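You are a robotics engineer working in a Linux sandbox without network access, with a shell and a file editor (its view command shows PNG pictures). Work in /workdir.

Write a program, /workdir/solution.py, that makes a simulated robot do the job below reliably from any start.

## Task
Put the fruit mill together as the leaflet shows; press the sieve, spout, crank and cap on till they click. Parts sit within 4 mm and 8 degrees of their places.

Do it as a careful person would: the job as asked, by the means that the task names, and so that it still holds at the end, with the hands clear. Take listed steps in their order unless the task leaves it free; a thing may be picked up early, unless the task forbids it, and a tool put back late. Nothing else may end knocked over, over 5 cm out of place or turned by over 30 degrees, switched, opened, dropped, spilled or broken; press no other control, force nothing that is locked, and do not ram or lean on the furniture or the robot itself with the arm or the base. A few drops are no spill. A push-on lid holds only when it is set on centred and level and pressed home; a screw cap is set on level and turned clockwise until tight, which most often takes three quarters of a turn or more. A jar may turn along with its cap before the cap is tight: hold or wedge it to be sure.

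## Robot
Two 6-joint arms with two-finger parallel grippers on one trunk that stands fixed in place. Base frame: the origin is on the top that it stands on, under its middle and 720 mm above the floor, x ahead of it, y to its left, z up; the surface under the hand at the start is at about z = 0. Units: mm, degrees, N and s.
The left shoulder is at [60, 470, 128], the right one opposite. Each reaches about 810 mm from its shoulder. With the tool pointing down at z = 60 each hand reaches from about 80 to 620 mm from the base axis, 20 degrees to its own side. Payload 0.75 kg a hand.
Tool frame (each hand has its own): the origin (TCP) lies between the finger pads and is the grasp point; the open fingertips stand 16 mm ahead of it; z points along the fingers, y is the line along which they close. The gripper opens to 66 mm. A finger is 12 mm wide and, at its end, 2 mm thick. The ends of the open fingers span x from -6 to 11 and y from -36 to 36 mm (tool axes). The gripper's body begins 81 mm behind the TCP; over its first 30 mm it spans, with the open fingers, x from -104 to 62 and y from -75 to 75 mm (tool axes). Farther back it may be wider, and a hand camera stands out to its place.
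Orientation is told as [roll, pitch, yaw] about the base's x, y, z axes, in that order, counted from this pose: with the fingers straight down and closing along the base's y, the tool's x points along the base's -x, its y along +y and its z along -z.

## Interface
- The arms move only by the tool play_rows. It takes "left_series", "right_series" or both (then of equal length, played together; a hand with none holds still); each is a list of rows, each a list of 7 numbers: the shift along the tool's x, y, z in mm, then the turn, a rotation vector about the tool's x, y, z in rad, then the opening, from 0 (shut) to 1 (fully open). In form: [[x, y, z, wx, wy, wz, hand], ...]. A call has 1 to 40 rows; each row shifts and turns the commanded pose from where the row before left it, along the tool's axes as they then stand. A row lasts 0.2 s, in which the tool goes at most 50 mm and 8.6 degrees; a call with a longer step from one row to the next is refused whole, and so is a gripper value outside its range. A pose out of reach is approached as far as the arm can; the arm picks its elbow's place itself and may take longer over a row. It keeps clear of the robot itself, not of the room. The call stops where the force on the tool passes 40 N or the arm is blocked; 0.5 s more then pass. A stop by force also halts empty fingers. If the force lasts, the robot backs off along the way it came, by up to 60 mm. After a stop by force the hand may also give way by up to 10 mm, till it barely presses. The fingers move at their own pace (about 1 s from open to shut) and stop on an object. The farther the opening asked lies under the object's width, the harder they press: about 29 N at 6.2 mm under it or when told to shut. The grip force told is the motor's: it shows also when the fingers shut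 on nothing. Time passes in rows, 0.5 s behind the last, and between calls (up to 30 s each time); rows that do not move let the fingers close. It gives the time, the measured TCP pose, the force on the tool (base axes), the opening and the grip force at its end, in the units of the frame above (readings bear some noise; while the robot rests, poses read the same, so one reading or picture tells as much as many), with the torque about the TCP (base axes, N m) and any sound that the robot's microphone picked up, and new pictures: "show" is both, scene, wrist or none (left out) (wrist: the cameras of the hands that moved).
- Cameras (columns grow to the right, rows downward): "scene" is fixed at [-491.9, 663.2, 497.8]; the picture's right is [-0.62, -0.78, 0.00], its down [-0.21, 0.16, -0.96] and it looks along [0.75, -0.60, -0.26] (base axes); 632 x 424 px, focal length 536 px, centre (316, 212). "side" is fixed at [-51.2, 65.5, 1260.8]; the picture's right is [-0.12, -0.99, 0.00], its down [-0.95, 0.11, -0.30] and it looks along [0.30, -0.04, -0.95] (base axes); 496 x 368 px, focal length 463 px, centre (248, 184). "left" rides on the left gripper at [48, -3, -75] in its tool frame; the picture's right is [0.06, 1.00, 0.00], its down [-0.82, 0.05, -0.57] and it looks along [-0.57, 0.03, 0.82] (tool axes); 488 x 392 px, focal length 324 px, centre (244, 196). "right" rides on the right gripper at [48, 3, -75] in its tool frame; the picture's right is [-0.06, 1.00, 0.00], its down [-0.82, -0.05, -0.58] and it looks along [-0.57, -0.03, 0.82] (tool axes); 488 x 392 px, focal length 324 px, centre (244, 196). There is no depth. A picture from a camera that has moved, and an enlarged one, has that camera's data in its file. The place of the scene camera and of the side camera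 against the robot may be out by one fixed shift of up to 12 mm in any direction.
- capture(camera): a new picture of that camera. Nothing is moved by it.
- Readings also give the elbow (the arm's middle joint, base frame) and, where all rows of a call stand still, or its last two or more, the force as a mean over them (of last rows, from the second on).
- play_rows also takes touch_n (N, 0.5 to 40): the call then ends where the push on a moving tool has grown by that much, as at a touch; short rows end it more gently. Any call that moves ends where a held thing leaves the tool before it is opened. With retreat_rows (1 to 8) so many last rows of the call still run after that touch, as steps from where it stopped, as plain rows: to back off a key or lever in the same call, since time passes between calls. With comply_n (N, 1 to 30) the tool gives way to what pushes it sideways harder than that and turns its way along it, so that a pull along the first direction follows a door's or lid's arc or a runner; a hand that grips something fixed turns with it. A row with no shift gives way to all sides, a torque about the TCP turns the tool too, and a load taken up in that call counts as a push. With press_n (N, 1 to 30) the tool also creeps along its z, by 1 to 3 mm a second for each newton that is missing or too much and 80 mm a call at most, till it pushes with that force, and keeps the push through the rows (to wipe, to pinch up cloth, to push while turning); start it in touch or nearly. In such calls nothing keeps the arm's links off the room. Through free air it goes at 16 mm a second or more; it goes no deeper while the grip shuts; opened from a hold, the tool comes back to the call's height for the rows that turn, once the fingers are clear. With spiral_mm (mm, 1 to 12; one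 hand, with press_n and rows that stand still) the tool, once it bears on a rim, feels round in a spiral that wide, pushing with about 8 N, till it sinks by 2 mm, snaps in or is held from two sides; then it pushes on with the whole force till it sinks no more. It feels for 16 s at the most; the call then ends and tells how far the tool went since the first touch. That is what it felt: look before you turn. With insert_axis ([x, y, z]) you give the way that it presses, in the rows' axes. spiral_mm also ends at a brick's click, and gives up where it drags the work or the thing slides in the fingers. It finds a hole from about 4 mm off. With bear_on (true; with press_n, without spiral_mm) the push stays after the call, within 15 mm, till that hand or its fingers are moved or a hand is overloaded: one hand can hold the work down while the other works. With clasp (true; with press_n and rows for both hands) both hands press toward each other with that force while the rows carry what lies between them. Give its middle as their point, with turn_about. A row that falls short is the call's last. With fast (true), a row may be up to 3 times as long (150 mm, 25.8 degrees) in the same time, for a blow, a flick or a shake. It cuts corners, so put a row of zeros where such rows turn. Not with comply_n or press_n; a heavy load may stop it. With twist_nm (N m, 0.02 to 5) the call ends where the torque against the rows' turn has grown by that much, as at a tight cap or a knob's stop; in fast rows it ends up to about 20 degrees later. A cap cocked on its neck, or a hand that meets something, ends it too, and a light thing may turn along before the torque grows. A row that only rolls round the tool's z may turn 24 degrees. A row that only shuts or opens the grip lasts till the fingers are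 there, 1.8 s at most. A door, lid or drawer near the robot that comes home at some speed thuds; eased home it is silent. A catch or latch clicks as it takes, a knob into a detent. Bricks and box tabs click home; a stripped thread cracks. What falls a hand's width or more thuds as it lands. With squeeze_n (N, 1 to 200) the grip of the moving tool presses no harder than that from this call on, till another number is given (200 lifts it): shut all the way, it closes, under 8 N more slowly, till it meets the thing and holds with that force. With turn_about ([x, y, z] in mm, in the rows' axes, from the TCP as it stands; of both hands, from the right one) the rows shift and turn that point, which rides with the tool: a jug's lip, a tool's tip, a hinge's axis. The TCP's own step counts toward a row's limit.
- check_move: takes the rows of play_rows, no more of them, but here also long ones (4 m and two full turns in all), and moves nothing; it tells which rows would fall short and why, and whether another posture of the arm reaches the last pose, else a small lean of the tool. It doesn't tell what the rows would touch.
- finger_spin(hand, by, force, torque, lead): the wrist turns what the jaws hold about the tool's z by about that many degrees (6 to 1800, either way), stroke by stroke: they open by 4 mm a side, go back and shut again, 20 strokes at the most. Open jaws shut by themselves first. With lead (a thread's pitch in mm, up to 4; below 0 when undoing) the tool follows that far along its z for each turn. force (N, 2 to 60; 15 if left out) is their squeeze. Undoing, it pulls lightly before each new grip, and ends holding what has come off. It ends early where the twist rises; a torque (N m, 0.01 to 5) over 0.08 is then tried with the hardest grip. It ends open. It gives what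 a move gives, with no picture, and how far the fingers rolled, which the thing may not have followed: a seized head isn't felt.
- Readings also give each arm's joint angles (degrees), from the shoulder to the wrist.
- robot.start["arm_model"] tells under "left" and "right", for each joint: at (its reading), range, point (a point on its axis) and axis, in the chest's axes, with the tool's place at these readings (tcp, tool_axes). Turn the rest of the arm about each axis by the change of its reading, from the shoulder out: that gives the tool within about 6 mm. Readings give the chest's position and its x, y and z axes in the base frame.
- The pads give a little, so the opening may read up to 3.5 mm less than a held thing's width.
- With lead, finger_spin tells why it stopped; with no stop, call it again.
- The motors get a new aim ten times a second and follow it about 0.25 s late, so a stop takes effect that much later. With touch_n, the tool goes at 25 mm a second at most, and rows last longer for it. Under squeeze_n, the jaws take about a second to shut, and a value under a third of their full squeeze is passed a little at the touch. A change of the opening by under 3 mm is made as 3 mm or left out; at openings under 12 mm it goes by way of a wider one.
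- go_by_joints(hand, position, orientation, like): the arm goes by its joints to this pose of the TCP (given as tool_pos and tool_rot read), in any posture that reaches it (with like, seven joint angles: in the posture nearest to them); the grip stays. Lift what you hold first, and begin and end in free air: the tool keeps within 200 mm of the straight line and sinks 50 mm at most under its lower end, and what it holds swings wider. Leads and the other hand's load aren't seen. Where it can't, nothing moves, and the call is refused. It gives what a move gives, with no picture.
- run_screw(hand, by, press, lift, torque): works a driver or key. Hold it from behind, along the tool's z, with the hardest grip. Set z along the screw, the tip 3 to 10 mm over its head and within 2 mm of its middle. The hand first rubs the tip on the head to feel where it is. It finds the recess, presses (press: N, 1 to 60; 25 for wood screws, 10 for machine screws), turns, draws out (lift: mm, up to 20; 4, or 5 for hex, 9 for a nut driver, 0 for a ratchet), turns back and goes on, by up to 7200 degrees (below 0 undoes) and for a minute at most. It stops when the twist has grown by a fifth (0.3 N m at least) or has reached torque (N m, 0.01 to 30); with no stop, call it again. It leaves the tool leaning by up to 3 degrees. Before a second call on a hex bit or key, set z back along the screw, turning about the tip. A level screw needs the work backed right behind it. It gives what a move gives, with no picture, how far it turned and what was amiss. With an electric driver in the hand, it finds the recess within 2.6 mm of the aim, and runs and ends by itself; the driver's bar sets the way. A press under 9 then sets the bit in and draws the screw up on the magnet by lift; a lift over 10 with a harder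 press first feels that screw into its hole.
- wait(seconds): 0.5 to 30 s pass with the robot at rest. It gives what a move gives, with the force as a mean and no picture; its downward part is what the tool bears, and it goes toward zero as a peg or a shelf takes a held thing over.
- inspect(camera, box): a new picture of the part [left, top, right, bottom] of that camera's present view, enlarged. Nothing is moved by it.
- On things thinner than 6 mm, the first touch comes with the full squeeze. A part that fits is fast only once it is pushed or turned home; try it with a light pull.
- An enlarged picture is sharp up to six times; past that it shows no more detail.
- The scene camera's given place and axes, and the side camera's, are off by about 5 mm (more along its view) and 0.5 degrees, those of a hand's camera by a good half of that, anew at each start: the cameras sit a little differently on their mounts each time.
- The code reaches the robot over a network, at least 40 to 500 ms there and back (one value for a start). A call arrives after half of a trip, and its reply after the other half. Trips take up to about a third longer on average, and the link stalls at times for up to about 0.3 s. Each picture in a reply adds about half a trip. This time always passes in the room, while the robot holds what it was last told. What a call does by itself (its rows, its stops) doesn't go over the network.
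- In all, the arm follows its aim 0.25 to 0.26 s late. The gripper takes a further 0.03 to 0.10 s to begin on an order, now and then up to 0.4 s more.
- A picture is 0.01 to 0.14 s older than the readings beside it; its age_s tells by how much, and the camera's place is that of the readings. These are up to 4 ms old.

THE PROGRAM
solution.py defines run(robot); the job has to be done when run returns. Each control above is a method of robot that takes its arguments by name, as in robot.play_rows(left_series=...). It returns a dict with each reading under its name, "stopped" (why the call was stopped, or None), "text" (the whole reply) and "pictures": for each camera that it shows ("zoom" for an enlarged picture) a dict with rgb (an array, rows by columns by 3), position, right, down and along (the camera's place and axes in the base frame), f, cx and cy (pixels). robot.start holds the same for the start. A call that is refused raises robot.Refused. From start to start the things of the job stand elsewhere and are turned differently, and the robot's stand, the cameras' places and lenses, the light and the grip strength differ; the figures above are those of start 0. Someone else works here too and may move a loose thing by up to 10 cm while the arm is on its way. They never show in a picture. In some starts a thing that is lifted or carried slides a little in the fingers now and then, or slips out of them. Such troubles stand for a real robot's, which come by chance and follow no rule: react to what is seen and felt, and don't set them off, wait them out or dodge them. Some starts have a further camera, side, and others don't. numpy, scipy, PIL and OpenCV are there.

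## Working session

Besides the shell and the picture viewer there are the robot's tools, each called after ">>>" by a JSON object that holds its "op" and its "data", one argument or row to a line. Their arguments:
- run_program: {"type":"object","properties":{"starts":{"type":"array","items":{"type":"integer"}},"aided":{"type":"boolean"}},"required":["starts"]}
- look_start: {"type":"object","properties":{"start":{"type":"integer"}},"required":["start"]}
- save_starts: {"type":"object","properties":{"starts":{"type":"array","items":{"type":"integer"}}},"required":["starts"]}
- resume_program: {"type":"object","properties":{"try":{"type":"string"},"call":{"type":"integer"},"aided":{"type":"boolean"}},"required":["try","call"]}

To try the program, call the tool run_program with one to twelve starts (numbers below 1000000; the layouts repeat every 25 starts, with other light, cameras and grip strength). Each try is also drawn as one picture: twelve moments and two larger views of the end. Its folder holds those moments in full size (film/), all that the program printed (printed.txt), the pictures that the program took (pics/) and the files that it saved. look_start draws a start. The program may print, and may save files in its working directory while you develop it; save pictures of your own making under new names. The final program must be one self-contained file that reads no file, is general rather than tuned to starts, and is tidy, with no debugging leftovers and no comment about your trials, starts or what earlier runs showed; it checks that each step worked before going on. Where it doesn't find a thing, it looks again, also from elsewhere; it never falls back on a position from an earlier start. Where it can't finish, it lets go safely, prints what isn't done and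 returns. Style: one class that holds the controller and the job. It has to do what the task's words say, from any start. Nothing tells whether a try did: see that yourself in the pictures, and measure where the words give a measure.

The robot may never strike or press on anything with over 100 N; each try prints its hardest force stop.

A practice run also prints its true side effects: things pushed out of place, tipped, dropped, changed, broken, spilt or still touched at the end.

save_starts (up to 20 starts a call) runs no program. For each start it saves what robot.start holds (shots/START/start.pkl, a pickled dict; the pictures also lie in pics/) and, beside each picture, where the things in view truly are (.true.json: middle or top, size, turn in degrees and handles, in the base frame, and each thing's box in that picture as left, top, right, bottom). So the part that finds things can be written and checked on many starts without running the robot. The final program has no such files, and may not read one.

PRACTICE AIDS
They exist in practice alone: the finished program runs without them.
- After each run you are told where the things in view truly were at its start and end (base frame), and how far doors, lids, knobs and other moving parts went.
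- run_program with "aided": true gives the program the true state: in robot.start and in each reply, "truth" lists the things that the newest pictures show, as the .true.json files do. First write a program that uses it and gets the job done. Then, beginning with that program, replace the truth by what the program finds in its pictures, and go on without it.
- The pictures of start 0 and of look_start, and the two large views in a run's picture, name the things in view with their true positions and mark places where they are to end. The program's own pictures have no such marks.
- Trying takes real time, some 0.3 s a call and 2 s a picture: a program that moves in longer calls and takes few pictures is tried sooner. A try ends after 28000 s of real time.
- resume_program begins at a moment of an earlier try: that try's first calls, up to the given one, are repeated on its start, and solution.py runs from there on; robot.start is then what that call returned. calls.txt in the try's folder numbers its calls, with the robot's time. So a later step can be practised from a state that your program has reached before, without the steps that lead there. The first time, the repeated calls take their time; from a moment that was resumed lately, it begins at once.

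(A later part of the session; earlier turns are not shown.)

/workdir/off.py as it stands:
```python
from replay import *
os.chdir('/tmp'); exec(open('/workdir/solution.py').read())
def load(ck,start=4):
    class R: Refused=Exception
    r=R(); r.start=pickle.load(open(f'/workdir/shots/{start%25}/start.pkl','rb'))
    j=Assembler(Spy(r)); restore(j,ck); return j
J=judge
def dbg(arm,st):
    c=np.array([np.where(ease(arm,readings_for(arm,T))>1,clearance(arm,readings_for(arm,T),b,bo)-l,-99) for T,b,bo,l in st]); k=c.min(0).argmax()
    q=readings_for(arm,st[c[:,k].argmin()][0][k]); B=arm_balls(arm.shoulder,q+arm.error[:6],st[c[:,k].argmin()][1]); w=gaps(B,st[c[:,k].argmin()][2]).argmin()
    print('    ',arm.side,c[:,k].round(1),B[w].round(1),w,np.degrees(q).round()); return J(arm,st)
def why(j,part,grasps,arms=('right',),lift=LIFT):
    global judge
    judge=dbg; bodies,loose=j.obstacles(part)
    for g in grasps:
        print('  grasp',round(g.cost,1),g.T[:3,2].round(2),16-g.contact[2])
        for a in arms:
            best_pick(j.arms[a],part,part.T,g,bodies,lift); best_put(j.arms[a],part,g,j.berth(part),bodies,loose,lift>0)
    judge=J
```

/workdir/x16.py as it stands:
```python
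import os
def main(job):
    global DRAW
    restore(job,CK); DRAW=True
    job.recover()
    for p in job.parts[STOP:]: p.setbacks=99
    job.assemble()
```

```bash
cd /workdir && ls && wc -l src/* && cat build.py && cat mk.sh && cat x14.py && cat p1.py
```

```text
all_cal.pkl
all_cal2.pkl
all_cal3.pkl
build.py
calib.py
dev.py
devtail.py
e1.py
e2.py
ed.py
ev.sh
exp2_base.py
exp_base.py
finger.pkl
geo_all.py
geo_loose.py
geo_mill.py
geo_rack.py
kin.py
layouts.pkl
lg.sh
mill_cal.pkl
mk.sh
mkexp.py
mont.py
off.py
p1.py
p2.py
p3.py
pics
plot_sweeps.py
rack_cal.pkl
rack_cams.pkl
raw.py
replay.py
runs
shots
sm.py
solution.py
src
src_v1
src_v2
src_v3
start0
t1.py
t10.py
t11.py
t12.py
t13.py
t14.py
t15.py
t16.out
t16.py
t17.py
t18.py
t19.py
t2.py
t20.py
t21.py
t22.py
t23.py
t24.py
t25.py
t26.py
t27.py
t28.py
t3.py
t30.py
t31.py
t32.py
t33.py
t34.py
t4.py
t5.py
t6.py
t7.py
t8.py
t9.py
tab.py
tri.py
x1.py
x10.py
x11.py
x12.py
x13.py
x14.py
x15.py
x16.py
x17.py
x2.py
x3.py
x4.py
x5.py
x6.py
x7.py
x8.py
x9.py
   243 src/a_geom.py
   213 src/b_vision.py
   171 src/b_vision2.py
   216 src/c_things.py
   199 src/d_arm.py
   244 src/e_plans.py
   287 src/f_job.py
   557 src/g_job.py
     4 src/z_run.py
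  2134 total
import sys,glob
src=''.join(open(f).read() for f in sorted(glob.glob('/workdir/src/[a-y]_*.py')))
if len(sys.argv)>1: src+=open('/workdir/devtail.py').read()+open(sys.argv[1]).read()
else: src+=open('/workdir/src/z_run.py').read()
compile(src,'solution.py','exec')
open('/workdir/solution.py','w').write(src)
#!/bin/bash
mk () 
{ 
    ( echo "CK='/workdir/runs/$1.pkl'; STOP=$2";
    cat x16.py ) > x17.py;
    python3 build.py x17.py
}
mk "$@"
def _draw_on(j,r):
    global DRAW
    DRAW=True
    log('SURVEY mill',j.mill.T[:3,3].round(),j.mill.T[:3,0].round(2),' '.join(f'{t.name} {None if t.T is None else apply(t.T,t.middle).round().astype(int)}' for t in j.things.values() if t.cradle is None))
wrap('survey',None,_draw_on)
def main(job):
    job.run()
SETBACKS=5
exec(open('/workdir/off.py').read())
L=pickle.load(open('/workdir/layouts.pkl','rb'))
NM=dict(bowl='pulp bowl',cup='peel cup',auger='auger',seal='mill seal',collar='brass collar',hopper='hopper',pusher='pusher',sieve='cone sieve',spout='peel spout',crank='crank',cap='crank cap')
def truejob(k):
    class R: Refused=Exception
    r=R(); r.start=pickle.load(open(f'/workdir/shots/{k}/start.pkl','rb')); j=Assembler(Spy(r)); d=L[k]
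    vs=[make_view(r.start['pictures'][c]) for c in ('scene','side') if c in r.start['pictures']]
    j.mill.T=max((pose((x,y,0),about(EZ,-90)) for x in (305,355,405) for y in (-78,-128,-178,-228,-278)),key=lambda T:sum(match([v],j.mill,T,stiffness(8,1),(),8).score for v in vs))
    j.things['leaflet'].T=pose(j.mill.T[:3,3]+(262,-25,0))
    if 'hopper holder' in d: h=d['hopper holder']; j.things['holder'].T=pose((*h['centre'][:2],0),about(EZ,h['yaw']))
    ps=[p for p in j.parts if p.cradle is not None and NM[p.name] in d and p.name!='crank']
    a=np.array([apply(p.cradle,p.middle)[:2] for p in ps]); b=np.array([d[NM[p.name]]['centre'][:2] for p in ps])
    a0,b0=a-a.mean(0),b-b.mean(0); R_=about(EZ,np.degrees(np.arctan2((a0[:,0]*b0[:,1]-a0[:,1]*b0[:,0]).sum(),(a0*b0).sum())))
    j.rack.T=pose(np.r_[b.mean(0)-R_[:2,:2]@a.mean(0),0],R_)
    for p in j.parts:
        if p.cradle is not None: p.T=j.rack.T@p.cradle; continue
        t=d[NM[p.name]]; R_=np.eye(3)
        if t['tilt']>5: R_=about(EZ,TILTDIR.get((k,p.name),t['yaw']))@resting_turns(p)[1][0]
        c=np.array(t['centre']); z0=0 if t['tilt']>5 else round(c[2]-p.middle[2])
        p.T=pose(np.r_[(c-R_@p.middle)[:2],z0-(p.corners@R_[2]).min()],R_)
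    j.fixtures=make_fixtures(j.arms,j.rack)
    j.table=ConvexHull(np.vstack([apply(t.T,t.corners if t.place is None else [t.middle]) for t in j.things.values() if t.T is not None]+[a.shoulder+band(50,[0]) for a in j.arms.values()])[:,:2]).equations
    for a in j.arms.values(): a.q=j.lookout(a,HOME)
    return j
TILTDIR={}
def simulate(j,only=None,verbose=False):
    out=[]
    for part in j.parts:
        for n in range(5):
            if only and part.name not in only: part.T=j.berth(part).T; part.done=True; break
            t=time.time()
            try: p=j.next_move(part)
            except Trouble: out.append(f'{part.name}:NONE'); part.T=j.berth(part).T; part.done=True; break
            if verbose: _print(describe(j,part,p),j.margin)
            s=f"{p.part.name[:3]}{'L' if p.arm.side=='left' else ''}{p.cost:.0f}"+(f'm{j.margin}' if j.margin<MARGINS[0] else '')+('' if p.berth.final else f'>{p.berth.T[0,3]:.0f},{p.berth.T[1,3]:.0f}')+(f'({time.time()-t:.0f}s)' if time.time()-t>6 else '')
            if p.cost>9 or not p.berth.final or j.margin<MARGINS[0] or part.name in('hopper','pusher'): out.append(s)
            p.part.T=p.berth.T
            if p.berth.final: part.done=True; break
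    return ' '.join(out)
if __name__=='__main__' and len(sys.argv)>1:
    for k in eval(sys.argv[1]):
        j=truejob(k); _print(k,j.mill.T[:2,3],simulate(j,sys.argv[2:] or None),flush=True)
```

```bash
cd /workdir && cat src/e_plans.py
```

```text
# ---------------------------------------------------------------- how each part is held and put on
HOVER, LIFT = 55.0, 55.0
SETBACKS = 10
MARGINS = (14, 7, 1)


def make_grasp(point, along, across, width, depth, cost, short=0.0):
    """Depth: how far the fingertips reach past the point of contact. Short: how far from its seat the part is let go."""
    R, contact = np.c_[np.cross(across, along), across, along], vec(3.2, 0, 16 - depth)
    return Bag(T=pose(point - R @ contact, R), contact=contact, width=width, cost=cost, short=short, soft=False)


def round_grasps(sense, radius, z, width, tilts, depths, cost=0.0):
    """Grasps across a round part, or of its wall. Tilt 0 is square to its axis, 90 along the way that it goes on."""
    grasps = []
    for tilt in tilts:
        along = -EX * np.cos(np.radians(tilt)) + sense * EZ * np.sin(np.radians(tilt))
        for across in (EY, -EY):
            blind = tilt < 60 and np.cross(across, along)[2] * sense > 0
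            grasps += [make_grasp(vec(0, radius, z), along, across, width, depth,
                                  cost + abs(tilt - tilts[0]) / 8 + 8 * blind + (depths[0] - depth) / 2) for depth in depths]
    return grasps


def soft_grasps(grasps):
    """Light grasps by the fingers' leading corners; they squash the part till something is put through it."""
    return [Bag(**{**vars(g), 'soft': True, 'T': shifted(g.T, 3 * g.T[:3, 0] * np.sign(g.T[2, 0]))}) for g in grasps]


def turned_grasps(grasps, angles):
    """The grasps turned about the part's axis by each of the angles, the first being best."""
    return [Bag(**{**vars(g), 'T': pose(R=about(EZ, a)) @ g.T, 'cost': g.cost + abs(a - angles[0]) / 30})
            for g in grasps for a in angles]


def face_grasps(point, along, width, leans, depth, short):
    """Grasps that close along the part's axis."""
    return [make_grasp(vec(*point), about(EZ, lean) @ along, across, width, depth, 4 * (np.cross(across, along)[0] > 0), short)
            for lean in leans for across in (EZ, -EZ)]


def make_methods():
    """For each part: the sense along its z in which it goes on, how far from its seat it meets narrow places,
    what it goes onto, and how it is carried (grasps), pushed home (holds) and turned over (rescues)."""
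    def method(sense, gates, base, grasps, **rest):
        return {**dict(sense=sense, gates=gates, base=base, grasps=grasps, holds=grasps, rescues=[], run=gates[0] + 25, aside=0,
                       leeway=(3, 3.5), bias=np.zeros(3), keyed=False, clicks=False, clicked=False, presses=0, last=None, relaid=0,
                       steps=0, setbacks=0, pushes=0, beyond=1.0, vivid=0.17, play=12, reversible=False, standing=False), **rest}

    slants, steep, inverted = (30, 40, 20, 50, 10), (90, 70, 110, 50, 130), (-50, -35, -65)
    across = soft_grasps(round_grasps(-1, 0, 3, 55.6, slants, [4]) + round_grasps(-1, 0, 5.4, 55.6, (50, 60), [4], 5))
    leans = (0, -15, 15, -30, 30)
    knob = turned_grasps(round_grasps(1, 0, -30, 21.6, (45, 0, -45, 25), [7]), (90, -90))
    return dict(
        bowl=method(-1, [4], 'mill', round_grasps(-1, 40.1, 39.5, 3.2, steep, [9]), run=20, aside=28, standing=True),
        cup=method(-1, [4], 'mill', round_grasps(-1, 0, 40, 49.8, (90, 70, 50, 30), [8])
                   + round_grasps(-1, 23.6, 42, 3.2, steep, [9], 3), standing=True,
                   rescues=round_grasps(-1, 0, 30, 47.7, [0], [8]) + round_grasps(-1, 0, 14, 44.5, inverted, [8])),
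        auger=method(-1, [118.7, 69.5, 49.2], 'mill', round_grasps(-1, 0, 82, 29, slants, [8]), beyond=3.5, leeway=(3, 7),
                     rescues=round_grasps(-1, 0, 45, 31, (0, -25), [8])),
        seal=method(-1, [17.1], 'mill', across, holds=across + face_grasps((26, 0, 3), -EX, 5.9, [0], 2, 8),
                    run=105, leeway=(3, 11), vivid=0.4, play=22, reversible=True),
        sieve=method(-1, [10.8], 'mill', round_grasps(-1, 0, 25, 39.8, slants, [8, 5]), clicks=True, run=100,
                     rescues=round_grasps(-1, 0, 25, 39.8, (-10, -35, -50), [8])),
        spout=method(-1, [12.4], 'sieve', round_grasps(-1, 0, 12, 31.2, slants, [6, 4]), clicks=True,
                     rescues=round_grasps(-1, 0, 12, 31.2, (-10, -35, -50), [6])),
        collar=method(1, [38.5], 'auger', round_grasps(1, 0, 5, 23.4, slants + (0, -10), [5, 3.5, 2.5, 1.5]),
                      leeway=(3, 4), reversible=True),
        crank=method(1, [26.3], 'auger', face_grasps((23, 0, 4), EY, 6, leans, 5, 1.5) + face_grasps((23, 0, 4), -EY, 6, leans, 5, 1.5),
                     holds=turned_grasps(round_grasps(1, 0, 6, 22, slants, [5, 2.5]), (180, 160, 200, 140, 220)),
                     rescues=[Bag(**{**vars(g), 'T': shifted(g.T, 65.2 * EX)}) for g in knob]
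                     + turned_grasps(round_grasps(1, 0, 12, 22, (-45, -60), [3]), (90, -90)), clicks=True, keyed=True),
        cap=method(1, [12.2], 'auger', round_grasps(1, 0, 8, 21.2, (15, 25, 5, 35, -5, -15, 50), [5, 3.5, 2.5]), clicks=True,
                   rescues=round_grasps(1, 0, 11, 21.2, inverted, [5, 3.5])),
        hopper=method(-1, [20.4], 'mill', round_grasps(-1, 45.4, 67, 3.6, steep, [7.5]), leeway=(4, 5),
                      rescues=round_grasps(-1, 0, 11, 30.8, (-20, -35, -50, -5, 10), [6])),
        pusher=method(-1, [68], 'hopper', round_grasps(-1, 0, 88, 24.6, (90, 70, 50, 30, 40), [6]), leeway=(7, 7),
                      rescues=round_grasps(-1, 0, 60, 14.4, (0, 20, 45, -20, -45), [6])))


def make_fixtures(arms, rack):
    """Room taken up by the robot's mast and bases, and by the other kit that stands left of the rack."""
    solids = [block((-250, 50), (-70, 35), (0, 900))]
    for arm in arms.values():
        solids.append(lathe([(0, 0), (112, 0), (112, 25), (98, 45), (98, 190), (0, 190)], pose(arm.shoulder * (1, 1, 0))))
    edge = 200 if rack.T is None else apply(rack.T, rack.corners)[:, 1].max() + 35
    solids += [block((170, 760), (edge, 900), (0, 125)), block((190, 760), (edge + 190, 900), (0, 215)),
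               hull([(x, y, z) for x, z in ((520, 0), (660, 270), (760, 0)) for y in (edge + 20, 900)])]
    return [([solid], np.eye(4)) for solid in solids]


def shifted(T, shift):
    T = np.array(T)
    T[..., :3, 3] += shift
    return T


def backed(T, distance):
    return shifted(T, -distance * T[..., :3, 2])


def rolled(T, degrees):
    """The pose turned about its own z by each of the angles."""
    turns = np.tile(np.eye(4), (len(degrees), 1, 1))
    turns[:, :3, :3] = turned(2, np.radians(degrees))
    return T @ turns


def joint_path(arm, a, b, pace=1.0):
    """Evenly spaced postures after a, up to b, close enough together for one row each."""
    T = chain(arm.shoulder, a + (b - a) * np.linspace(0, 1, 9)[:, None])[0]
    shift = np.linalg.norm(np.diff(T[:, :3, 3], axis=0), axis=1).max()
    turn = np.degrees(np.linalg.norm(rotvec(np.swapaxes(T[:-1, :3, :3], 1, 2) @ T[1:, :3, :3]), axis=1)).max()
    count = int(max(8 * shift / 30, 8 * turn / 6, np.degrees(abs(b - a).max()) / 6) / pace) + 1
    return a + (b - a) * (np.arange(count)[:, None] + 1) / count


def riding(arm, gap=None):
    """Balls that fill the hand and its load."""
    balls = hand_balls(arm.gap if gap is None else gap)
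    return balls if arm.load is None else np.vstack([balls, moved(arm.grip, arm.load.balls)])


def clearance(arm, q, balls, bodies, most=40.0):
    """The least free distance round the arm in each of the postures."""
    return gaps(arm_balls(arm.shoulder, q + arm.error[:6], balls), bodies, most).min(-1)


def find_route(arm, goal, bodies, random):
    """Postures that lead to the goal with room to spare, or None."""
    balls = riding(arm)
    ends = np.array([arm.q, goal])
    room = clearance(arm, ends, balls, bodies)
    tips = tool_pose(arm, ends)

    def trial(stops):
        stops = [arm.q] + stops + [goal]
        path = np.vstack([joint_path(arm, a, b) for a, b in zip(stops, stops[1:])])
        gone = np.linalg.norm(tool_pose(arm, path)[:, None, :3, 3] - tips[:, :3, 3], axis=2)
        free = clearance(arm, path, balls, bodies)
        need = np.minimum((room - 3 + 0.2 * np.maximum(gone - 30, 0)).min(1), 30)
        return (free - need).min() if (free > np.minimum(need, 12) - 3).all() else -np.inf, path

    def raised(T, height):
        q = readings_for(arm, shifted(T, EZ * max(height - T[2, 3], 30)))
        return q.clip(*RANGES[arm.side])

    def tucked(q):
        return np.r_[q[0], np.radians([-18, 92]), 0.3 * q[3], np.radians(92), q[5]]

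    best = trial([])
    high = [[raised(T, height) for T in tips] for height in (0, 220, 300)]
    ways = [stops for a, b in high for stops in ([a], [b], [a, b])]
    ways += [[a, tucked(arm.q), tucked(goal), b] for a, b in high]
    for k in range(60):
        if best[0] >= -k / 4:
            break
        if k >= len(ways):
            a, b = high[k % 3]
            via = tucked(arm.q + (goal - arm.q) * random.uniform(-0.2, 1.2, 6)) + random.normal(0, 0.25, 6)
            ways.append([a, via.clip(*RANGES[arm.side]), b])
        best = max(best, trial(ways[k]), key=lambda t: t[0])
    return best[1] if np.isfinite(best[0]) else None


def strain(arm, q):
    """A cost for postures near the joints' limits, with the wrist nearly straight, or like one that gave trouble."""
    return (np.maximum(8 - ease(arm, q), 0) + np.maximum(30 - np.degrees(q[..., 4]), 0) / 2
            + np.maximum(50 - np.degrees(q[..., 2]), 0) / 3) / 2 + sum(4 * (abs(q - s).max(-1) < 0.4) for s in arm.shunned)


def judge(arm, stations):
    """The cost of each case, for stations given as (stack of tool poses, balls, bodies, least free distance)."""
    postures = [readings_for(arm, T) for T, _, _, _ in stations]
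    cost = np.max([np.where(ease(arm, q) > 1, strain(arm, q), np.inf) for q in postures], 0)
    cramped = np.zeros(len(cost))
    for q, (_, balls, bodies, least) in zip(postures, stations):
        alive = np.flatnonzero(np.isfinite(cost))
        if len(alive):
            wanted = 3 + abs(least)
            spare = clearance(arm, q[alive], balls, bodies, least + wanted) - least
            cost[alive[spare < 0]] = np.inf
            cramped[alive] += (1 - spare / wanted) ** 2
    return cost + 4 * cramped


def turns_of(part, T):
    """The poses that a part's symmetry makes the same as T; the first has its x up, if it can."""
    if not part.round and part.name != 'auger':
        return T[None]
    x = np.cross(np.cross(T[:3, 2], EZ if abs(T[2, 2]) < 0.95 else EX), T[:3, 2])
    level = pose(T[:3, 3], np.c_[unit(x), np.cross(T[:3, 2], unit(x)), T[:3, 2]])
    return rolled(level, np.arange(0, 360, 10))


def slant(T):
    """How far the fingers are from pointing down, in degrees."""
    return np.degrees(np.arccos(np.clip(-T[..., 2, 2], -1, 1)))


def opened(grasp, room):
    return min(grasp.width + 2 * room, WIDEST)


def best_pick(arm, part, T, grasp, bodies, lift=LIFT):
    """The cost and the tool's pose of the best way to take the part, resting at T, with this grasp."""
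    G = turns_of(part, T) @ grasp.T
    wide, shut = hand_balls(opened(grasp, 9)), hand_balls(grasp.width)
    every = bodies + [(part.shell, T)]
    cost = judge(arm, [(G, shut, bodies, 0), (G, wide, every, 0.5), (backed(G, 20), wide, every, 1),
                       (backed(G, HOVER), wide, every, 5)] + [(shifted(G, lift * EZ), shut, bodies, 5)] * (lift > 0))
    cost += slant(G) / 20 + abs(G[:, 2, 1]) * 6
    return cost.min(), G[cost.argmin()]


def best_put(arm, part, grasp, berth, bodies, loose, start=None):
    """The cost and the tool's pose of the best way to carry the part into the berth, or to push it there from start."""
    swings = np.arange(-90, 91, 15) if part.keyed and grasp.short else np.zeros(1)
    seats = rolled(berth.T, swings) if part.keyed else turns_of(part, berth.T)
    S = shifted(seats @ grasp.T, -grasp.short * berth.way)
    if start is not None:
        k = (S[:, :3, :3] * start[:3, :3]).sum((1, 2)).argmax()
        S, swings = S[[k]], swings[[k % len(swings)]]
    wide, shut = hand_balls(opened(grasp, 3.5)), hand_balls(grasp.width)
    load = np.vstack([shut, moved(inverse(grasp.T), part.balls)])
    way_in = [(S, load, loose, -3.5), (shifted(S, -berth.way * part.gates[0]), shut, bodies, 0.5),
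              (shifted(S, berth.entry + grasp.short * berth.way), load, bodies, 3)]
    cost = judge(arm, [(S, shut, bodies, -0.5), (S, wide, bodies, 0), (backed(S, HOVER), wide, bodies, 5)] + way_in * (start is None))
    cost += slant(S) / 20 + abs(S[:, 2, 1]) * 6 + abs(swings) / 15
    if part.clicks and not grasp.short:
        cost += np.maximum(drag(arm, S, berth.way) - 8, 0) / 3
    camera = S @ arm.mount
    cost += 8 * (1 - dots(camera[:, :3, 2], unit(berth.landmark - camera[:, :3, 3])))
    return cost.min(), S[cost.argmin()]


def vantages(arm, point, distance, bodies):
    """Postures from which the hand's camera sees a point from that far, beside the fingers and from different sides."""
    T = np.array([pose(R=heading(yaw, tilt)) for yaw in range(0, 360, 15) for tilt in (0, 15, 30, -15)])
    T[:, :3, 3] = point - T[:, :3, :3] @ (arm.mount[:3, 3] + distance * vec(-0.34, 0, 0.94))
    cost = judge(arm, [(T, hand_balls(WIDEST), bodies, 20)]) + slant(T) / 15
    return [readings_for(arm, T[k]) for k in peaks(-cost, T[:, :3, 0], 1.0, 4)]
```

```bash
cd /workdir && sed -n 1,290p src/g_job.py
```

```text
    def look_at(self, point, distance, count):
        """Views of a point from different sides, by whichever arm gets there more easily."""
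        arms = [arm for arm in self.arms.values() if arm.load is None]
        options = [(vantages(arm, point, distance, self.bodies())[:count], arm) for arm in arms]
        postures, arm = max(options, key=lambda option: len(option[0]))
        self.open_hand(arm)
        views = []
        for q in postures:
            self.travel(arm, q)
            views.append(view := self.look(arm))
            found = match([view], self.mill, self.mill.T, stiffness(5, 1), self.screens('mill'), 12)
            if found.score > 0.25 and found.points > 150:
                view.T = self.mill.T @ inverse(found.T) @ view.T
        return views

    def open_hand(self, arm):
        if arm.opening < 1:
            self.set_grip(arm, WIDEST)

    def find_again(self, part):
        """Looks for a part that has gone: first round where it last was, then everywhere."""
        table, views, last = floor_grid((-40, 760), (-720, 300), 6), [], part.last
        part.last = None
        if last is not None:
            views = self.look_at(last * (1, 1, 0.5), 330, 3)
            if self.locate(views, part, around(table, last, 170)):
                return
        for arm in self.arms.values():
            self.open_hand(arm)
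            views += self.look_round(arm, LOOKOUTS[arm.side])
            if self.locate(views, part, table):
                return
        raise Trouble(f'the {part.name} is nowhere to be seen')

    def expected(self, views, part):
        """The fits of a part where it may well be: in its cradle, or on the way to its seat."""
        berth, others = self.berth(part), self.screens(part.name)
        poses = [shifted(T, -d * berth.way) for T in rolled(berth.T, range(-75, 76, 25) if part.keyed else [0])
                 for d in (np.arange(0, part.run, 7) if part.cradle is not None else [0])] * (part is self.due())
        for T in poses + ([] if part.cradle is None else [self.rack.T @ part.cradle]):
            near = best_views(views, part, T, 3, others)
            if near and np.mean([tinted(view, part, T, others) for view in near]) > 0.2:
                found = match(near, part, T, stiffness(4, 5), others, 6)
                found.colour = np.mean([tinted(view, part, found.T, others) for view in near])
                yield found

    def locate(self, views, part, places):
        """Finds a part in the views; what is doubtful is looked at from nearer by."""
        if part.cradle is not None:
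            yaws = [about(EZ, yaw) @ self.rack.T[:3, :3] for yaw in range(-32, 33, 8)]
            rack = self.search(views, self.rack, [yaws], around(floor_grid((0, 700), (-400, 400), 8), self.rack.T[:3, 3], 130), 2)
            if rack and rack.score > 0.25 and rack.points > 300 and norm(rack.T[:3, 3] - self.rack.T[:3, 3]) > 10:
                self.move_rack(rack.T)
        for enough in (0.33, 0.24):
            fits = [f for f in [*self.expected(views, part), self.find(views, part, places)] if f and f.score > 0.14]
            found = max(fits, key=lambda f: f.score * min(f.points, 150) * min(f.colour, 0.4), default=None)
            if found is None:
                return False
            if found.score > enough and found.colour > 0.2:
                part.T = found.T
                return True
            if enough > 0.3:
                middle = apply(found.T, part.middle)
                views, places = self.look_at(middle, 240, 3), around(places, middle, 60)
        return False

    # ------------------------------------------------------------ planning
    def berth(self, part):
        """A part's place on the mill, the way in which it goes on and the offset at which that way begins."""
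        T = self.mill.T @ part.place
        way = part.sense * T[:3, 2]
        return Bag(T=T, way=way, final=True, entry=part.aside * self.mill.T[:3, 0] - part.run * way,
                   landmark=apply(self.mill.T, vec(10, 0, 70)))

    def obstacles(self, part, left_out=()):
        """What the hand must keep clear of, and what the part itself must keep clear of on its seat."""
        return (self.bodies(part.name, *left_out),
                self.bodies(part.name, 'mill', *left_out, *(p.name for p in self.parts if p.done)))

    def plan(self, part, grasps, left_out=(), lift=LIFT):
        """The best arm, grasp and tool poses to take the part and bring it to its place, or None."""
        berth, (bodies, loose) = self.berth(part), self.obstacles(part, left_out)
        best = Bag(cost=np.inf)
        for grasp in sorted(grasps, key=lambda g: g.cost):
            for arm in self.arms.values():
                cost = grasp.cost + (arm.side == 'left')
                if cost < best.cost:
                    taking, G = best_pick(arm, part, part.T, grasp, bodies, lift)
                    if cost + taking < best.cost:
                        putting, S = best_put(arm, part, grasp, berth, bodies, loose, None if lift else G)
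                        if cost + taking + putting < best.cost:
                            best = Bag(cost=cost + taking + putting, part=part, arm=arm, grasp=grasp,
                                       pick=inverse(part.T) @ G, put=S, berth=berth)
        return best if np.isfinite(best.cost) else None

    def stations(self, part):
        """Poses in which the part could be set down, the roomiest and handiest first."""
        spots = floor_grid((110, 600), (-600, 140), 20)
        spots = spots[(spots[:, :2] @ self.table[:, :2].T + self.table[:, 2]).max(1) < -20]
        inside = footing(self.rack, spots)
        spots[inside > 0, 2] = BOARD

        def room_among(bodies):
            return np.min([gaps(np.c_[spots + z * EZ, np.zeros(len(spots))], bodies, 150, False) for z in (3, 35)], 0) - part.radius

        room = np.minimum(room_among(self.bodies(part.name, 'rack') + [(self.rack.shell[1:], self.rack.T)]), abs(inside) - part.radius)
        worth = np.minimum(room, 35) - np.linalg.norm(spots - vec(330, -200, 0), axis=1) / 12
        if part is not self.due():
            busy = [([block((-150, 290), (-95, 95), (-200, 200))], self.mill.T), ([block((-190, 190), (-200, 200), (-200, 200))], self.rack.T)]
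            busy += [([block((-110, 110), (-110, 110), (-200, 200))], pose(p.T[:3, 3]))
                     for p in self.parts[:2] + [self.due() or part] if p is not part and self.loose(p)]
            worth += sum(np.minimum(room_among([zone]), 0) for zone in busy) / 2
        for spot in spots[peaks(np.where(room > 0, worth, -np.inf), spots, 40, 30)]:
            for turns in resting_turns(part):
                for R in turns[::2]:
                    yield pose(spot - EZ * (part.corners @ R[2]).min() - vec(1, 1, 0) * (R @ part.middle), R)

    def stopover(self, part, holder=None, limit=np.inf, left_out=(), helps=lambda T: True):
        """A plan to set the part down where it can be taken well and where that helps, or None."""
        berth, (bodies, loose) = self.berth(part), self.obstacles(part, left_out)

        def best_few(grasps, rate):
            rated = [(rate(arm, grasp)[0] + grasp.cost, arm, grasp) for arm in self.arms.values() for grasp in grasps]
            rated = sorted((option for option in rated if option[0] < limit), key=lambda option: option[0])
            return [option for k, option in enumerate(rated)
                    if not any(o[1] is option[1] and angle(o[2].T[:3, 2], option[2].T[:3, 2]) < 15
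                               and o[2].T[:3, 1] @ option[2].T[:3, 1] > 0 for o in rated[:k])][:8]

        def cheapest(options, T):
            rated = [(cost + taking, S, arm, grasp) for cost, arm, grasp in options
                     for taking, S in [best_pick(arm, part, T, grasp, bodies)]]
            return min(rated, key=lambda option: option[0])

        first = [(0, holder, holder.grasp)] if holder else best_few(
            part.grasps + part.rescues, lambda arm, grasp: best_pick(arm, part, part.T, grasp, bodies))
        second = best_few(part.grasps, lambda arm, grasp: best_put(arm, part, grasp, berth, bodies, loose))
        best, useless = None, []
        for k, T in zip(range(200), self.stations(part) if first and second else ()):
            spot = apply(T, part.middle)
            if best and limit < 6 + first[0][0] / 3 + second[0][0] + k / (30 if part is self.due() else 3):
                break
            if any(norm((spot - other)[:2]) < 5 for other in useless):
                continue
            setting, S, arm, grasp = cheapest(first, T)
            cost = 3 + setting / 3
            if cost + second[0][0] < limit and (cost := cost + cheapest(second, T)[0]) < limit:
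                if not helps(T):
                    useless.append(spot)
                    continue
                pick = None if holder else inverse(part.T) @ best_pick(arm, part, part.T, grasp, bodies)[1]
                limit, best = cost, Bag(cost=cost, part=part, arm=arm, grasp=grasp, pick=pick, put=S,
                                        berth=Bag(T=T, way=-EZ, final=False, entry=LIFT * EZ))
        return best

    def next_move(self, part):
        """The plan for the part, with as wide a margin round loose things as there is room for."""
        for self.margin in MARGINS:
            if plan := self.best_move(part):
                plan.part.relaid += not plan.berth.final
                return plan
        self.lose(part, part.T, 'cannot be taken where it lies')

    def best_move(self, part):
        """The plan that puts the part on; failing that, one that lays it down better or clears its way."""
        plan = self.plan(part, part.grasps)
        if plan and plan.cost > 16 and not part.relaid:
            plan = self.stopover(part, limit=plan.cost - 2) or plan
        berth = self.berth(part)
        ends = [apply(T, part.middle) for T in (part.T, berth.T, shifted(berth.T, berth.entry))]
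        near = {p.name: min(norm(apply(p.T, p.middle) - end) for end in ends) - p.radius
                for p in self.parts if p is not part and self.loose(p) and p.relaid < 3}
        names = sorted((name for name in near if near[name] < 170), key=near.get)
        plan = plan or self.stopover(part)
        for group in [*itertools.permutations(names, 1), *itertools.permutations(names[:3], 2)]:
            other = self.things[group[0]]
            if not plan and self.feasible(part, group, other, other.T):
                plan = self.stopover(other, helps=lambda T: self.feasible(part, group[1:], other, T))
        return plan

    def feasible(self, part, left_out, other, T):
        """Whether the part could be handled if some things were gone and another one stood at T."""
        truly, other.T = other.T, T
        plan = self.plan(part, part.grasps, left_out) or self.stopover(part, left_out=left_out)
        other.T = truly
        return plan is not None

    def revise(self, arm):
        """The plan for the held part, made anew if that has slid in the fingers."""
        plan, part = arm.plan, arm.load
        slide = nudge_between(arm.grasp.T, inverse(arm.grip), apply(arm.grasp.T, arm.grasp.contact))
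        if part.round or part.name == 'auger':
            slide = nudge_between(plan.put, self.tool_for(plan), apply(plan.put, FINGERTIP))
        if norm(slide[:3]) > 4 or norm(slide[3:]) > 0.12:
            arm.grasp = Bag(**{**vars(arm.grasp), 'T': inverse(arm.grip)})
            cost, S = best_put(arm, part, arm.grasp, self.berth(part), *self.obstacles(part))
            if plan.berth.final and np.isfinite(cost):
                arm.plan = Bag(**{**vars(plan), 'grasp': arm.grasp, 'put': S})
            else:
                arm.plan = self.stopover(part, arm) or plan
        return arm.plan

    # ------------------------------------------------------------ taking a part
    def racked(self, part):
        if part.cradle is None or part.T is None:
            return False
        step = nudge_between(self.rack.T @ part.cradle, part.T, part.T[:3, 3])
        return norm(step[:3]) < 8 and angle(part.T[:3, 2], self.rack.T[:3, 0]) < 6

    def move_rack(self, T):
        for part in self.parts:
            if self.racked(part):
                part.T = T @ inverse(self.rack.T) @ part.T
        self.rack.T = T

    def sight_rack(self, views, reach, pivot):
        """Corrects the place of the rack together with the parts in it."""
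        racked = [part for part in self.parts if self.racked(part)]
        solids = self.rack.solids + [placed(s, inverse(self.rack.T) @ part.T) for part in racked for s in part.solids]
        found = match(views, Bag(solids=solids), self.rack.T, stiffness((12, 12, 3), (0.4, 0.4, 1.5)),
                      self.screens('rack', *(part.name for part in racked)), reach, pivot=pivot)
        if found.score > 0.18:
            self.move_rack(found.T)
        return found.score > 0.18

    def lose(self, part, T, why):
        part.T, part.last = None, apply(T, part.middle)
        raise Trouble(f'the {part.name} {why}')

    def shows(self, view, part, found):
        return found.score > 0.15 and tinted(view, part, found.T, self.screens(part.name)) > part.vivid

    def observe(self, view, part, reach):
        """Corrects the place of a resting part by one view."""
        tries = [(part.T, stiffness((8, 8, 1.5), (1, 1, 1 if abs(part.T[2, 2]) > 0.95 else 6)), reach)]
        if part.T[2, 3] > 90:
            tries = [(part.T, stiffness((2, 2, 0.2 if part.T[2, 2] > 0.95 else 6), (3, 3, 10), part.T[:3, :3]), reach)]
        if self.racked(part) and self.sight_rack([view], reach, part.T[:3, 3]):
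            tries.insert(0, (part.T, stiffness((1, 1, 3), (1.5, 1.5, 5), part.T[:3, :3]), min(reach, 8)))
        for T, prior, reach in tries:
            found = match([view], part, T, prior, self.screens(part.name), reach)
            if self.shows(view, part, found):
                part.T = found.T
                return
        self.lose(part, part.T, 'is not where it was seen')

    def take(self, plan):
        arm, part, grasp = plan.arm, plan.part, plan.grasp
        self.set_grip(arm, opened(grasp, 9))
        self.travel(arm, readings_for(arm, backed(part.T @ plan.pick, HOVER)))
        arm.refuge, rack = tool_pose(arm), self.rack.T
        for reach, distance, tolerance in ((42 if part.T[2, 3] < 90 else 20, 24, 1.5), (8, 0, 0.8)):
            self.observe(self.look(arm), part, reach)
            G = part.T @ plan.pick
            if self.approach(arm, backed(G, distance), G[:3, 2], tolerance, 8) > 2.5 * tolerance:
                if self.approach(arm, backed(G, distance), G[:3, 2], 2.5 * tolerance, 4) > 2.5 * tolerance + 1:
                    arm.adrift = True
                    raise Trouble(f'the {arm.side} hand does not get to the {part.name}')
        start = tool_pose(arm)
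        self.set_grip(arm, 0, squeeze_n=12 if grasp.soft else 200)
        arm.load, arm.grip, arm.grasp, arm.plan = part, inverse(plan.pick), grasp, plan
        arm.grip[[0, 2], 3] = (inverse(start) @ part.T)[[0, 2], 3]
        part.T = None
        if norm(self.rack.T[:3, 3] - rack[:3, 3]) < 15:
            self.move_rack(rack)
        if not self.check_load(arm, self.look(arm), 12) and abs(arm.gap - grasp.width + 1) > 2.5:
            self.leave(arm, 'was not taken properly')

    def leave(self, arm, why):
        """Opens the fingers on a part that rests on something."""
        part, arm.load = arm.load, None
        self.set_grip(arm, opened(arm.grasp, 6), squeeze_n=200)
        self.lose(part, tool_pose(arm) @ arm.grip, why)

    def check_load(self, arm, view, reach=0):
        """Makes sure that something is in the fingers; tells whether the view shows how the part lies there."""
        tool, part, grasp = tool_pose(arm, view.q), arm.load, arm.grasp
        reach = 36 if grasp.soft else reach
        felt = arm.gap > max(0.6, 0.3 * grasp.width)
        if felt and grasp.soft and arm.gap < grasp.width - 5:
            return True
        if felt or grasp.width < 5:
            pivot, prior = apply(tool, grasp.contact), stiffness((3, 0.6, 3), (2, 8, 2), tool[:3, :3])
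            fits = []
            for turn in (0, 0, 12, -12, 25, -25, 40, -40, 60, -60)[:1 if grasp.soft else None]:
                T = nudge(np.r_[0, 0, 0, np.radians(turn) * tool[:3, 1]], pivot) @ tool @ arm.grip
                found = match([view], part, T, prior, self.screens(), 24 if fits else reach, pivot=pivot)
                fits.append((self.shows(view, part, found) * (found.score - 0.09 * bool(fits)), found.T))
                if fits[0][0] > 0.22:
                    break
```

```bash
cd /workdir && sed -n 290,560p src/g_job.py
```

```text
                    break
            score, T = max(fits, key=lambda fit: fit[0])
            if score > 0.15:
                arm.grip = inverse(tool) @ T
                return True
        if not felt:
            arm.load = None
            self.lose(part, tool @ arm.grip, 'is not in the fingers')
        return False

    def fetch(self, part):
        plan = self.next_move(part)
        self.take(plan)
        arm, low = plan.arm, tool_pose(plan.arm)
        refuge, arm.refuge = arm.refuge, None
        self.line(arm, shifted(low, LIFT * EZ))
        if not self.check_load(arm, self.look(arm), 12) and not plan.grasp.soft:
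            self.line(arm, low)
            arm.refuge = refuge
            self.leave(arm, 'does not lie well in the fingers')

    # ------------------------------------------------------------ putting a part on
    def sight_seat(self, arm, part, view, reach):
        """The shift from where the part's seat is thought to be to where this view has it."""
        held = [] if arm.load is None else [(part.shell, tool_pose(arm, view.q) @ arm.grip)]
        mouth = apply(self.mill.T @ part.place, part.lead - part.sense * part.gates[0] * EZ)
        found = match([view], self.mill, self.mill.T, stiffness(2.5, 0.4), self.screens('mill') + held, reach, pivot=mouth)
        shift = found.pivot - mouth if found.score > 0.15 else np.zeros(3)
        base = self.things[part.base]
        if base is not self.mill and held:
            T = shifted(base.T, shift)
            found = match([view], base, T, stiffness(0.7, 0.7), self.screens(base.name) + held, pivot=mouth + shift)
            if found.score > 0.15:
                step = apply(found.T @ inverse(self.mill.T @ base.place), mouth) - mouth - shift
                shift = shift + step - found.T[:3, 2] * (step @ found.T[:3, 2])
        return shift

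    def tool_for(self, plan, shift=0):
        """The tool's pose, near to the planned one, that lays the held part on its seat."""
        seat, R = plan.put @ inverse(plan.grasp.T), (plan.put @ plan.arm.grip)[:3, :3]
        R = seat[:3, :3] if plan.part.keyed else swing(R[:, 2], seat[:3, 2]) @ R
        return pose(plan.berth.T[:3, 3] + shift + plan.part.bias * plan.berth.final, R) @ inverse(plan.arm.grip)

    def aim(self, plan, reach):
        """Looks at the held part and its seat; gives the tool's pose for the seated part."""
        view = self.look(plan.arm)
        self.check_load(plan.arm, view, reach)
        return self.tool_for(plan, self.sight_seat(plan.arm, plan.part, view, reach))

    def astray(self, plan, S):
        """The shift that would bring the held part's leading end to its seat."""
        lead = apply(plan.arm.grip, plan.part.lead)
        return apply(S, lead) - apply(tool_pose(plan.arm), lead)

    def to_go(self, plan, S):
        return self.astray(plan, S) @ plan.berth.way

    def engage(self, plan, S, gate):
        """Tries the held part on, a little differently each time, till it passes a narrow place so far from its seat."""
        arm, way = plan.arm, plan.berth.way
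        across, depth = unit(np.cross(way, EX + 0.3 * EZ)), min(6.5, gate - 1)
        for k in range(24):
            aside = about(way, 137.5 * k) @ across * 0.5 * np.sqrt(k)
            self.approach(arm, shifted(S, aside - (gate + 3.5) * way), way, 0.8, 4)
            self.follow(arm, self.straight(arm, shifted(S, aside - (gate - depth) * way), 2), firm=False)
            S = self.aim(plan, 6)
            if self.to_go(plan, S) < max(gate - depth + 3, 6):
                return shifted(S, way * self.to_go(plan, S) - self.astray(plan, S))
        raise Trouble(f'the {plan.part.name} does not go on')

    def insert(self, plan, S):
        """Brings the held part through the narrow places that are still ahead and slides it home."""
        arm, way, part = plan.arm, plan.berth.way, plan.part
        if part.standing:
            self.engage(plan, S, part.gates[0])
            return
        for gate in part.gates:
            if self.to_go(plan, S) > gate - 3:
                S = self.engage(plan, S, gate)
        self.sounds.clear()
        end = shifted(S, way * (-2.5 if part.clicks and not part.clicked else 0 if part.clicks else part.beyond - plan.grasp.short))
        path = self.straight(arm, end, 2)
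        self.follow(arm, path[-5::-3][::-1] + path[-4:], firm=False, touch_n=min(20 + 1.2 * drag(arm, S, way), 38))
        if part.clicks and not part.clicked:
            self.click(plan, S)

    def click(self, plan, S):
        """Presses till the part clicks. The auger passes a push from behind on to the sieve, so that is kept small."""
        part = plan.part
        most = 12.5 if plan.grasp.short else (16 if part.sense > 0 else 24) + 4 * min(part.presses, 2)
        part.presses += not plan.grasp.short
        if plan.arm.sure and not self.sounds:
            self.press(plan.arm, S, plan.berth.way, np.arange(0, most, 0.8 if part.sense > 0 else 2))
        part.clicked = 'snap' in self.sounds
        for name in ('sieve', 'crank')[:self.sounds.count('pop')]:
            self.things[name].clicked = self.things[name].done = False

    def let_go(self, arm):
        """Opens the fingers, draws back and looks at how the part has come to rest."""
        part, T, final = arm.load, tool_pose(arm), arm.plan.berth.final
        part.T, arm.load, arm.refuge = T @ arm.grip, None, backed(T, HOVER)
        self.set_grip(arm, opened(arm.grasp, 3.5), squeeze_n=200)
        self.withdraw(arm)
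        self.set_grip(arm, WIDEST)
        view = self.look(arm)
        shift = self.sight_seat(arm, part, view, 8) if final else 0
        if final and part.keyed:
            part.T = pose(part.T[:3, 3], arm.plan.berth.T[:3, :3])
        self.observe(view, part, 24 if arm.grasp.soft else 10)
        part.T = shifted(part.T, -shift)
        if final and part.standing:
            self.measure([part], apply(part.T, part.middle), 250, 2)
            miss = (apply(arm.plan.berth.T, part.middle) - apply(part.T, part.middle)) * (1, 1, 0)
            part.bias = (part.bias + miss / 2).clip(-4, 4)

    def measure(self, parts, point, distance, count):
        """Takes the places of parts on the mill from several views of a point."""
        views = self.look_at(point, distance, count)
        for part in parts:
            found = match(views, part, part.T, stiffness(3, 5), self.screens(part.name), 8)
            if found.points > 80 and found.score > 0.27:
                part.T = found.T

    def withdraw(self, arm):
        refuge, arm.refuge = arm.refuge, None
        if refuge is not None:
            self.line(arm, refuge)

    def put(self, plan):
        """Carries the held part to its berth and leaves it there."""
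        arm, berth, gates = plan.arm, plan.berth, plan.part.gates
        self.travel(arm, readings_for(arm, shifted(self.tool_for(plan), berth.entry)))
        if berth.final:
            S = self.aim(plan, 12)
            arm.refuge = tool_pose(arm)
            self.approach(arm, shifted(S, -berth.way * (gates[0] + 9)), berth.way, 1.5)
            self.insert(plan, self.aim(plan, 4))
        else:
            self.check_load(arm, self.look(arm), 12)
            self.approach(arm, shifted(self.tool_for(plan), 8 * EZ), -EZ, 1.0)
            self.follow(arm, self.straight(arm, shifted(self.tool_for(plan), -2 * EZ), 2), firm=False)
        self.let_go(arm)

    def push_home(self, part):
        """Takes hold of a part that is already on its way in, and brings it home."""
        part.pushes += 1
        plan = self.plan(part, part.holds, lift=0)
        if plan is None:
            raise Trouble(f'there is no way to push the {part.name} home')
        self.take(plan)
        S = self.aim(plan, 0)
        centred = shifted(S, -plan.berth.way * self.to_go(plan, S))
        if norm(self.astray(plan, centred)) > 4:
            self.line(plan.arm, centred, 2)
        self.insert(plan, S)
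        self.let_go(plan.arm)

    # ------------------------------------------------------------ the job
    def misfit(self, part):
        """How far a part is short of its place, how far beside it and by what angle it is turned from it."""
        berth = self.berth(part)
        step = apply(berth.T, part.middle * EZ) - apply(part.T, part.middle * EZ)
        short = step @ berth.way
        turn = max(angle(part.T[:3, k], berth.T[:3, k]) for k in ((0, 2) if part.keyed else (2,)))
        return short, norm(step - short * berth.way), turn

    def threaded(self, part):
        """Whether the part is so near its seat that it is pushed there rather than fetched."""
        short, beside, _ = self.misfit(part)
        return -6 < short < part.run and beside < part.play and angle(part.T[:3, 2], self.berth(part).T[:3, 2]) < 25

    def sits(self, part):
        """Whether the part is in its place; a little more is allowed once it has been pushed twice."""
        (short, beside, turn), lenient = self.misfit(part), part.pushes > 1
        if part.clicks:
            trimming = part.keyed and self.things['cap'].done and part.pushes < 4
            return part.clicked and self.threaded(part) and turn < (3.5 if trimming else 8)
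        return -4 < short < part.leeway[lenient] and beside < (3.8 if lenient else 3) and turn < 7

    def recover(self):
        """After a mishap: learns what the hands still hold and brings them into the clear."""
        for arm in self.arms.values():
            arm.shunned.append(arm.q)
            if arm.load is not None:
                self.set_grip(arm, 0)
                try:
                    self.check_load(arm, self.look(arm), 20)
                except Trouble as trouble:
                    print(trouble)
            if arm.load is None and arm.opening == 0:
                self.set_grip(arm, opened(arm.grasp, 6), squeeze_n=200)
            self.withdraw(arm)

    def due(self):
        return next((part for part in self.parts if not part.done), None)

    def advance(self, part):
        """Does the next step that brings the part toward its place, from whatever state things are in."""
        holder = next((arm for arm in self.arms.values() if arm.load is not None), None)
        missing = [p for p in self.parts if p.T is None and (p is part or p.last is not None)]
        if holder is not None:
            self.put(self.revise(holder))
        elif missing:
            self.find_again(missing[0])
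        elif self.sits(part):
            part.T, part.done = self.berth(part).T, True
            for arm in self.arms.values():
                arm.shunned.clear()
        elif self.threaded(part):
            self.push_home(part)
        else:
            self.fetch(part)

    def review(self):
        """Looks the finished mill over; a part that is out of place counts as not done. Tells whether all is well."""
        self.measure(self.parts, apply(self.mill.T, vec(60, 0, 90)), 300, 4)
        crank = self.things['crank']
        self.measure([crank], apply(crank.T, crank.middle), 230, 3)
        for part in self.parts:
            part.pushes = max(part.pushes, 2)
            part.done = self.sits(part)
        return self.due() is None

    def assemble(self):
        self.survey()
        reviews, troubled = 0, False
        while True:
            part = self.due()
            try:
                if troubled:
                    troubled = False
                    self.recover()
                if part is None:
                    reviews += 1
                    if reviews > 3 or self.review():
                        return
                elif part.setbacks < SETBACKS and part.steps < 40:
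                    part.steps += 1
                    self.advance(part)
                else:
                    return
            except (Trouble, self.robot.Refused) as trouble:
                print(trouble)
                troubled = True
                if part is not None:
                    part.setbacks += 1

    def finish(self):
        """Sets down what is still held, takes the hands away and tells what is not done."""
        for arm in self.arms.values():
            try:
                self.withdraw(arm)
                if arm.load is not None:
                    arm.plan = self.stopover(arm.load, arm)
                    if arm.plan:
                        self.put(arm.plan)
                self.travel(arm, self.lookout(arm, HOME))
            except (Trouble, self.robot.Refused) as trouble:
                print(trouble)
        undone = [part.name for part in self.parts if not part.done]
        print('Not done: ' + ', '.join(undone) if undone else 'The mill is put together.')

    def run(self):
        try:
            self.assemble()
        except (Trouble, self.robot.Refused) as trouble:
            print(trouble)
        self.finish()
```

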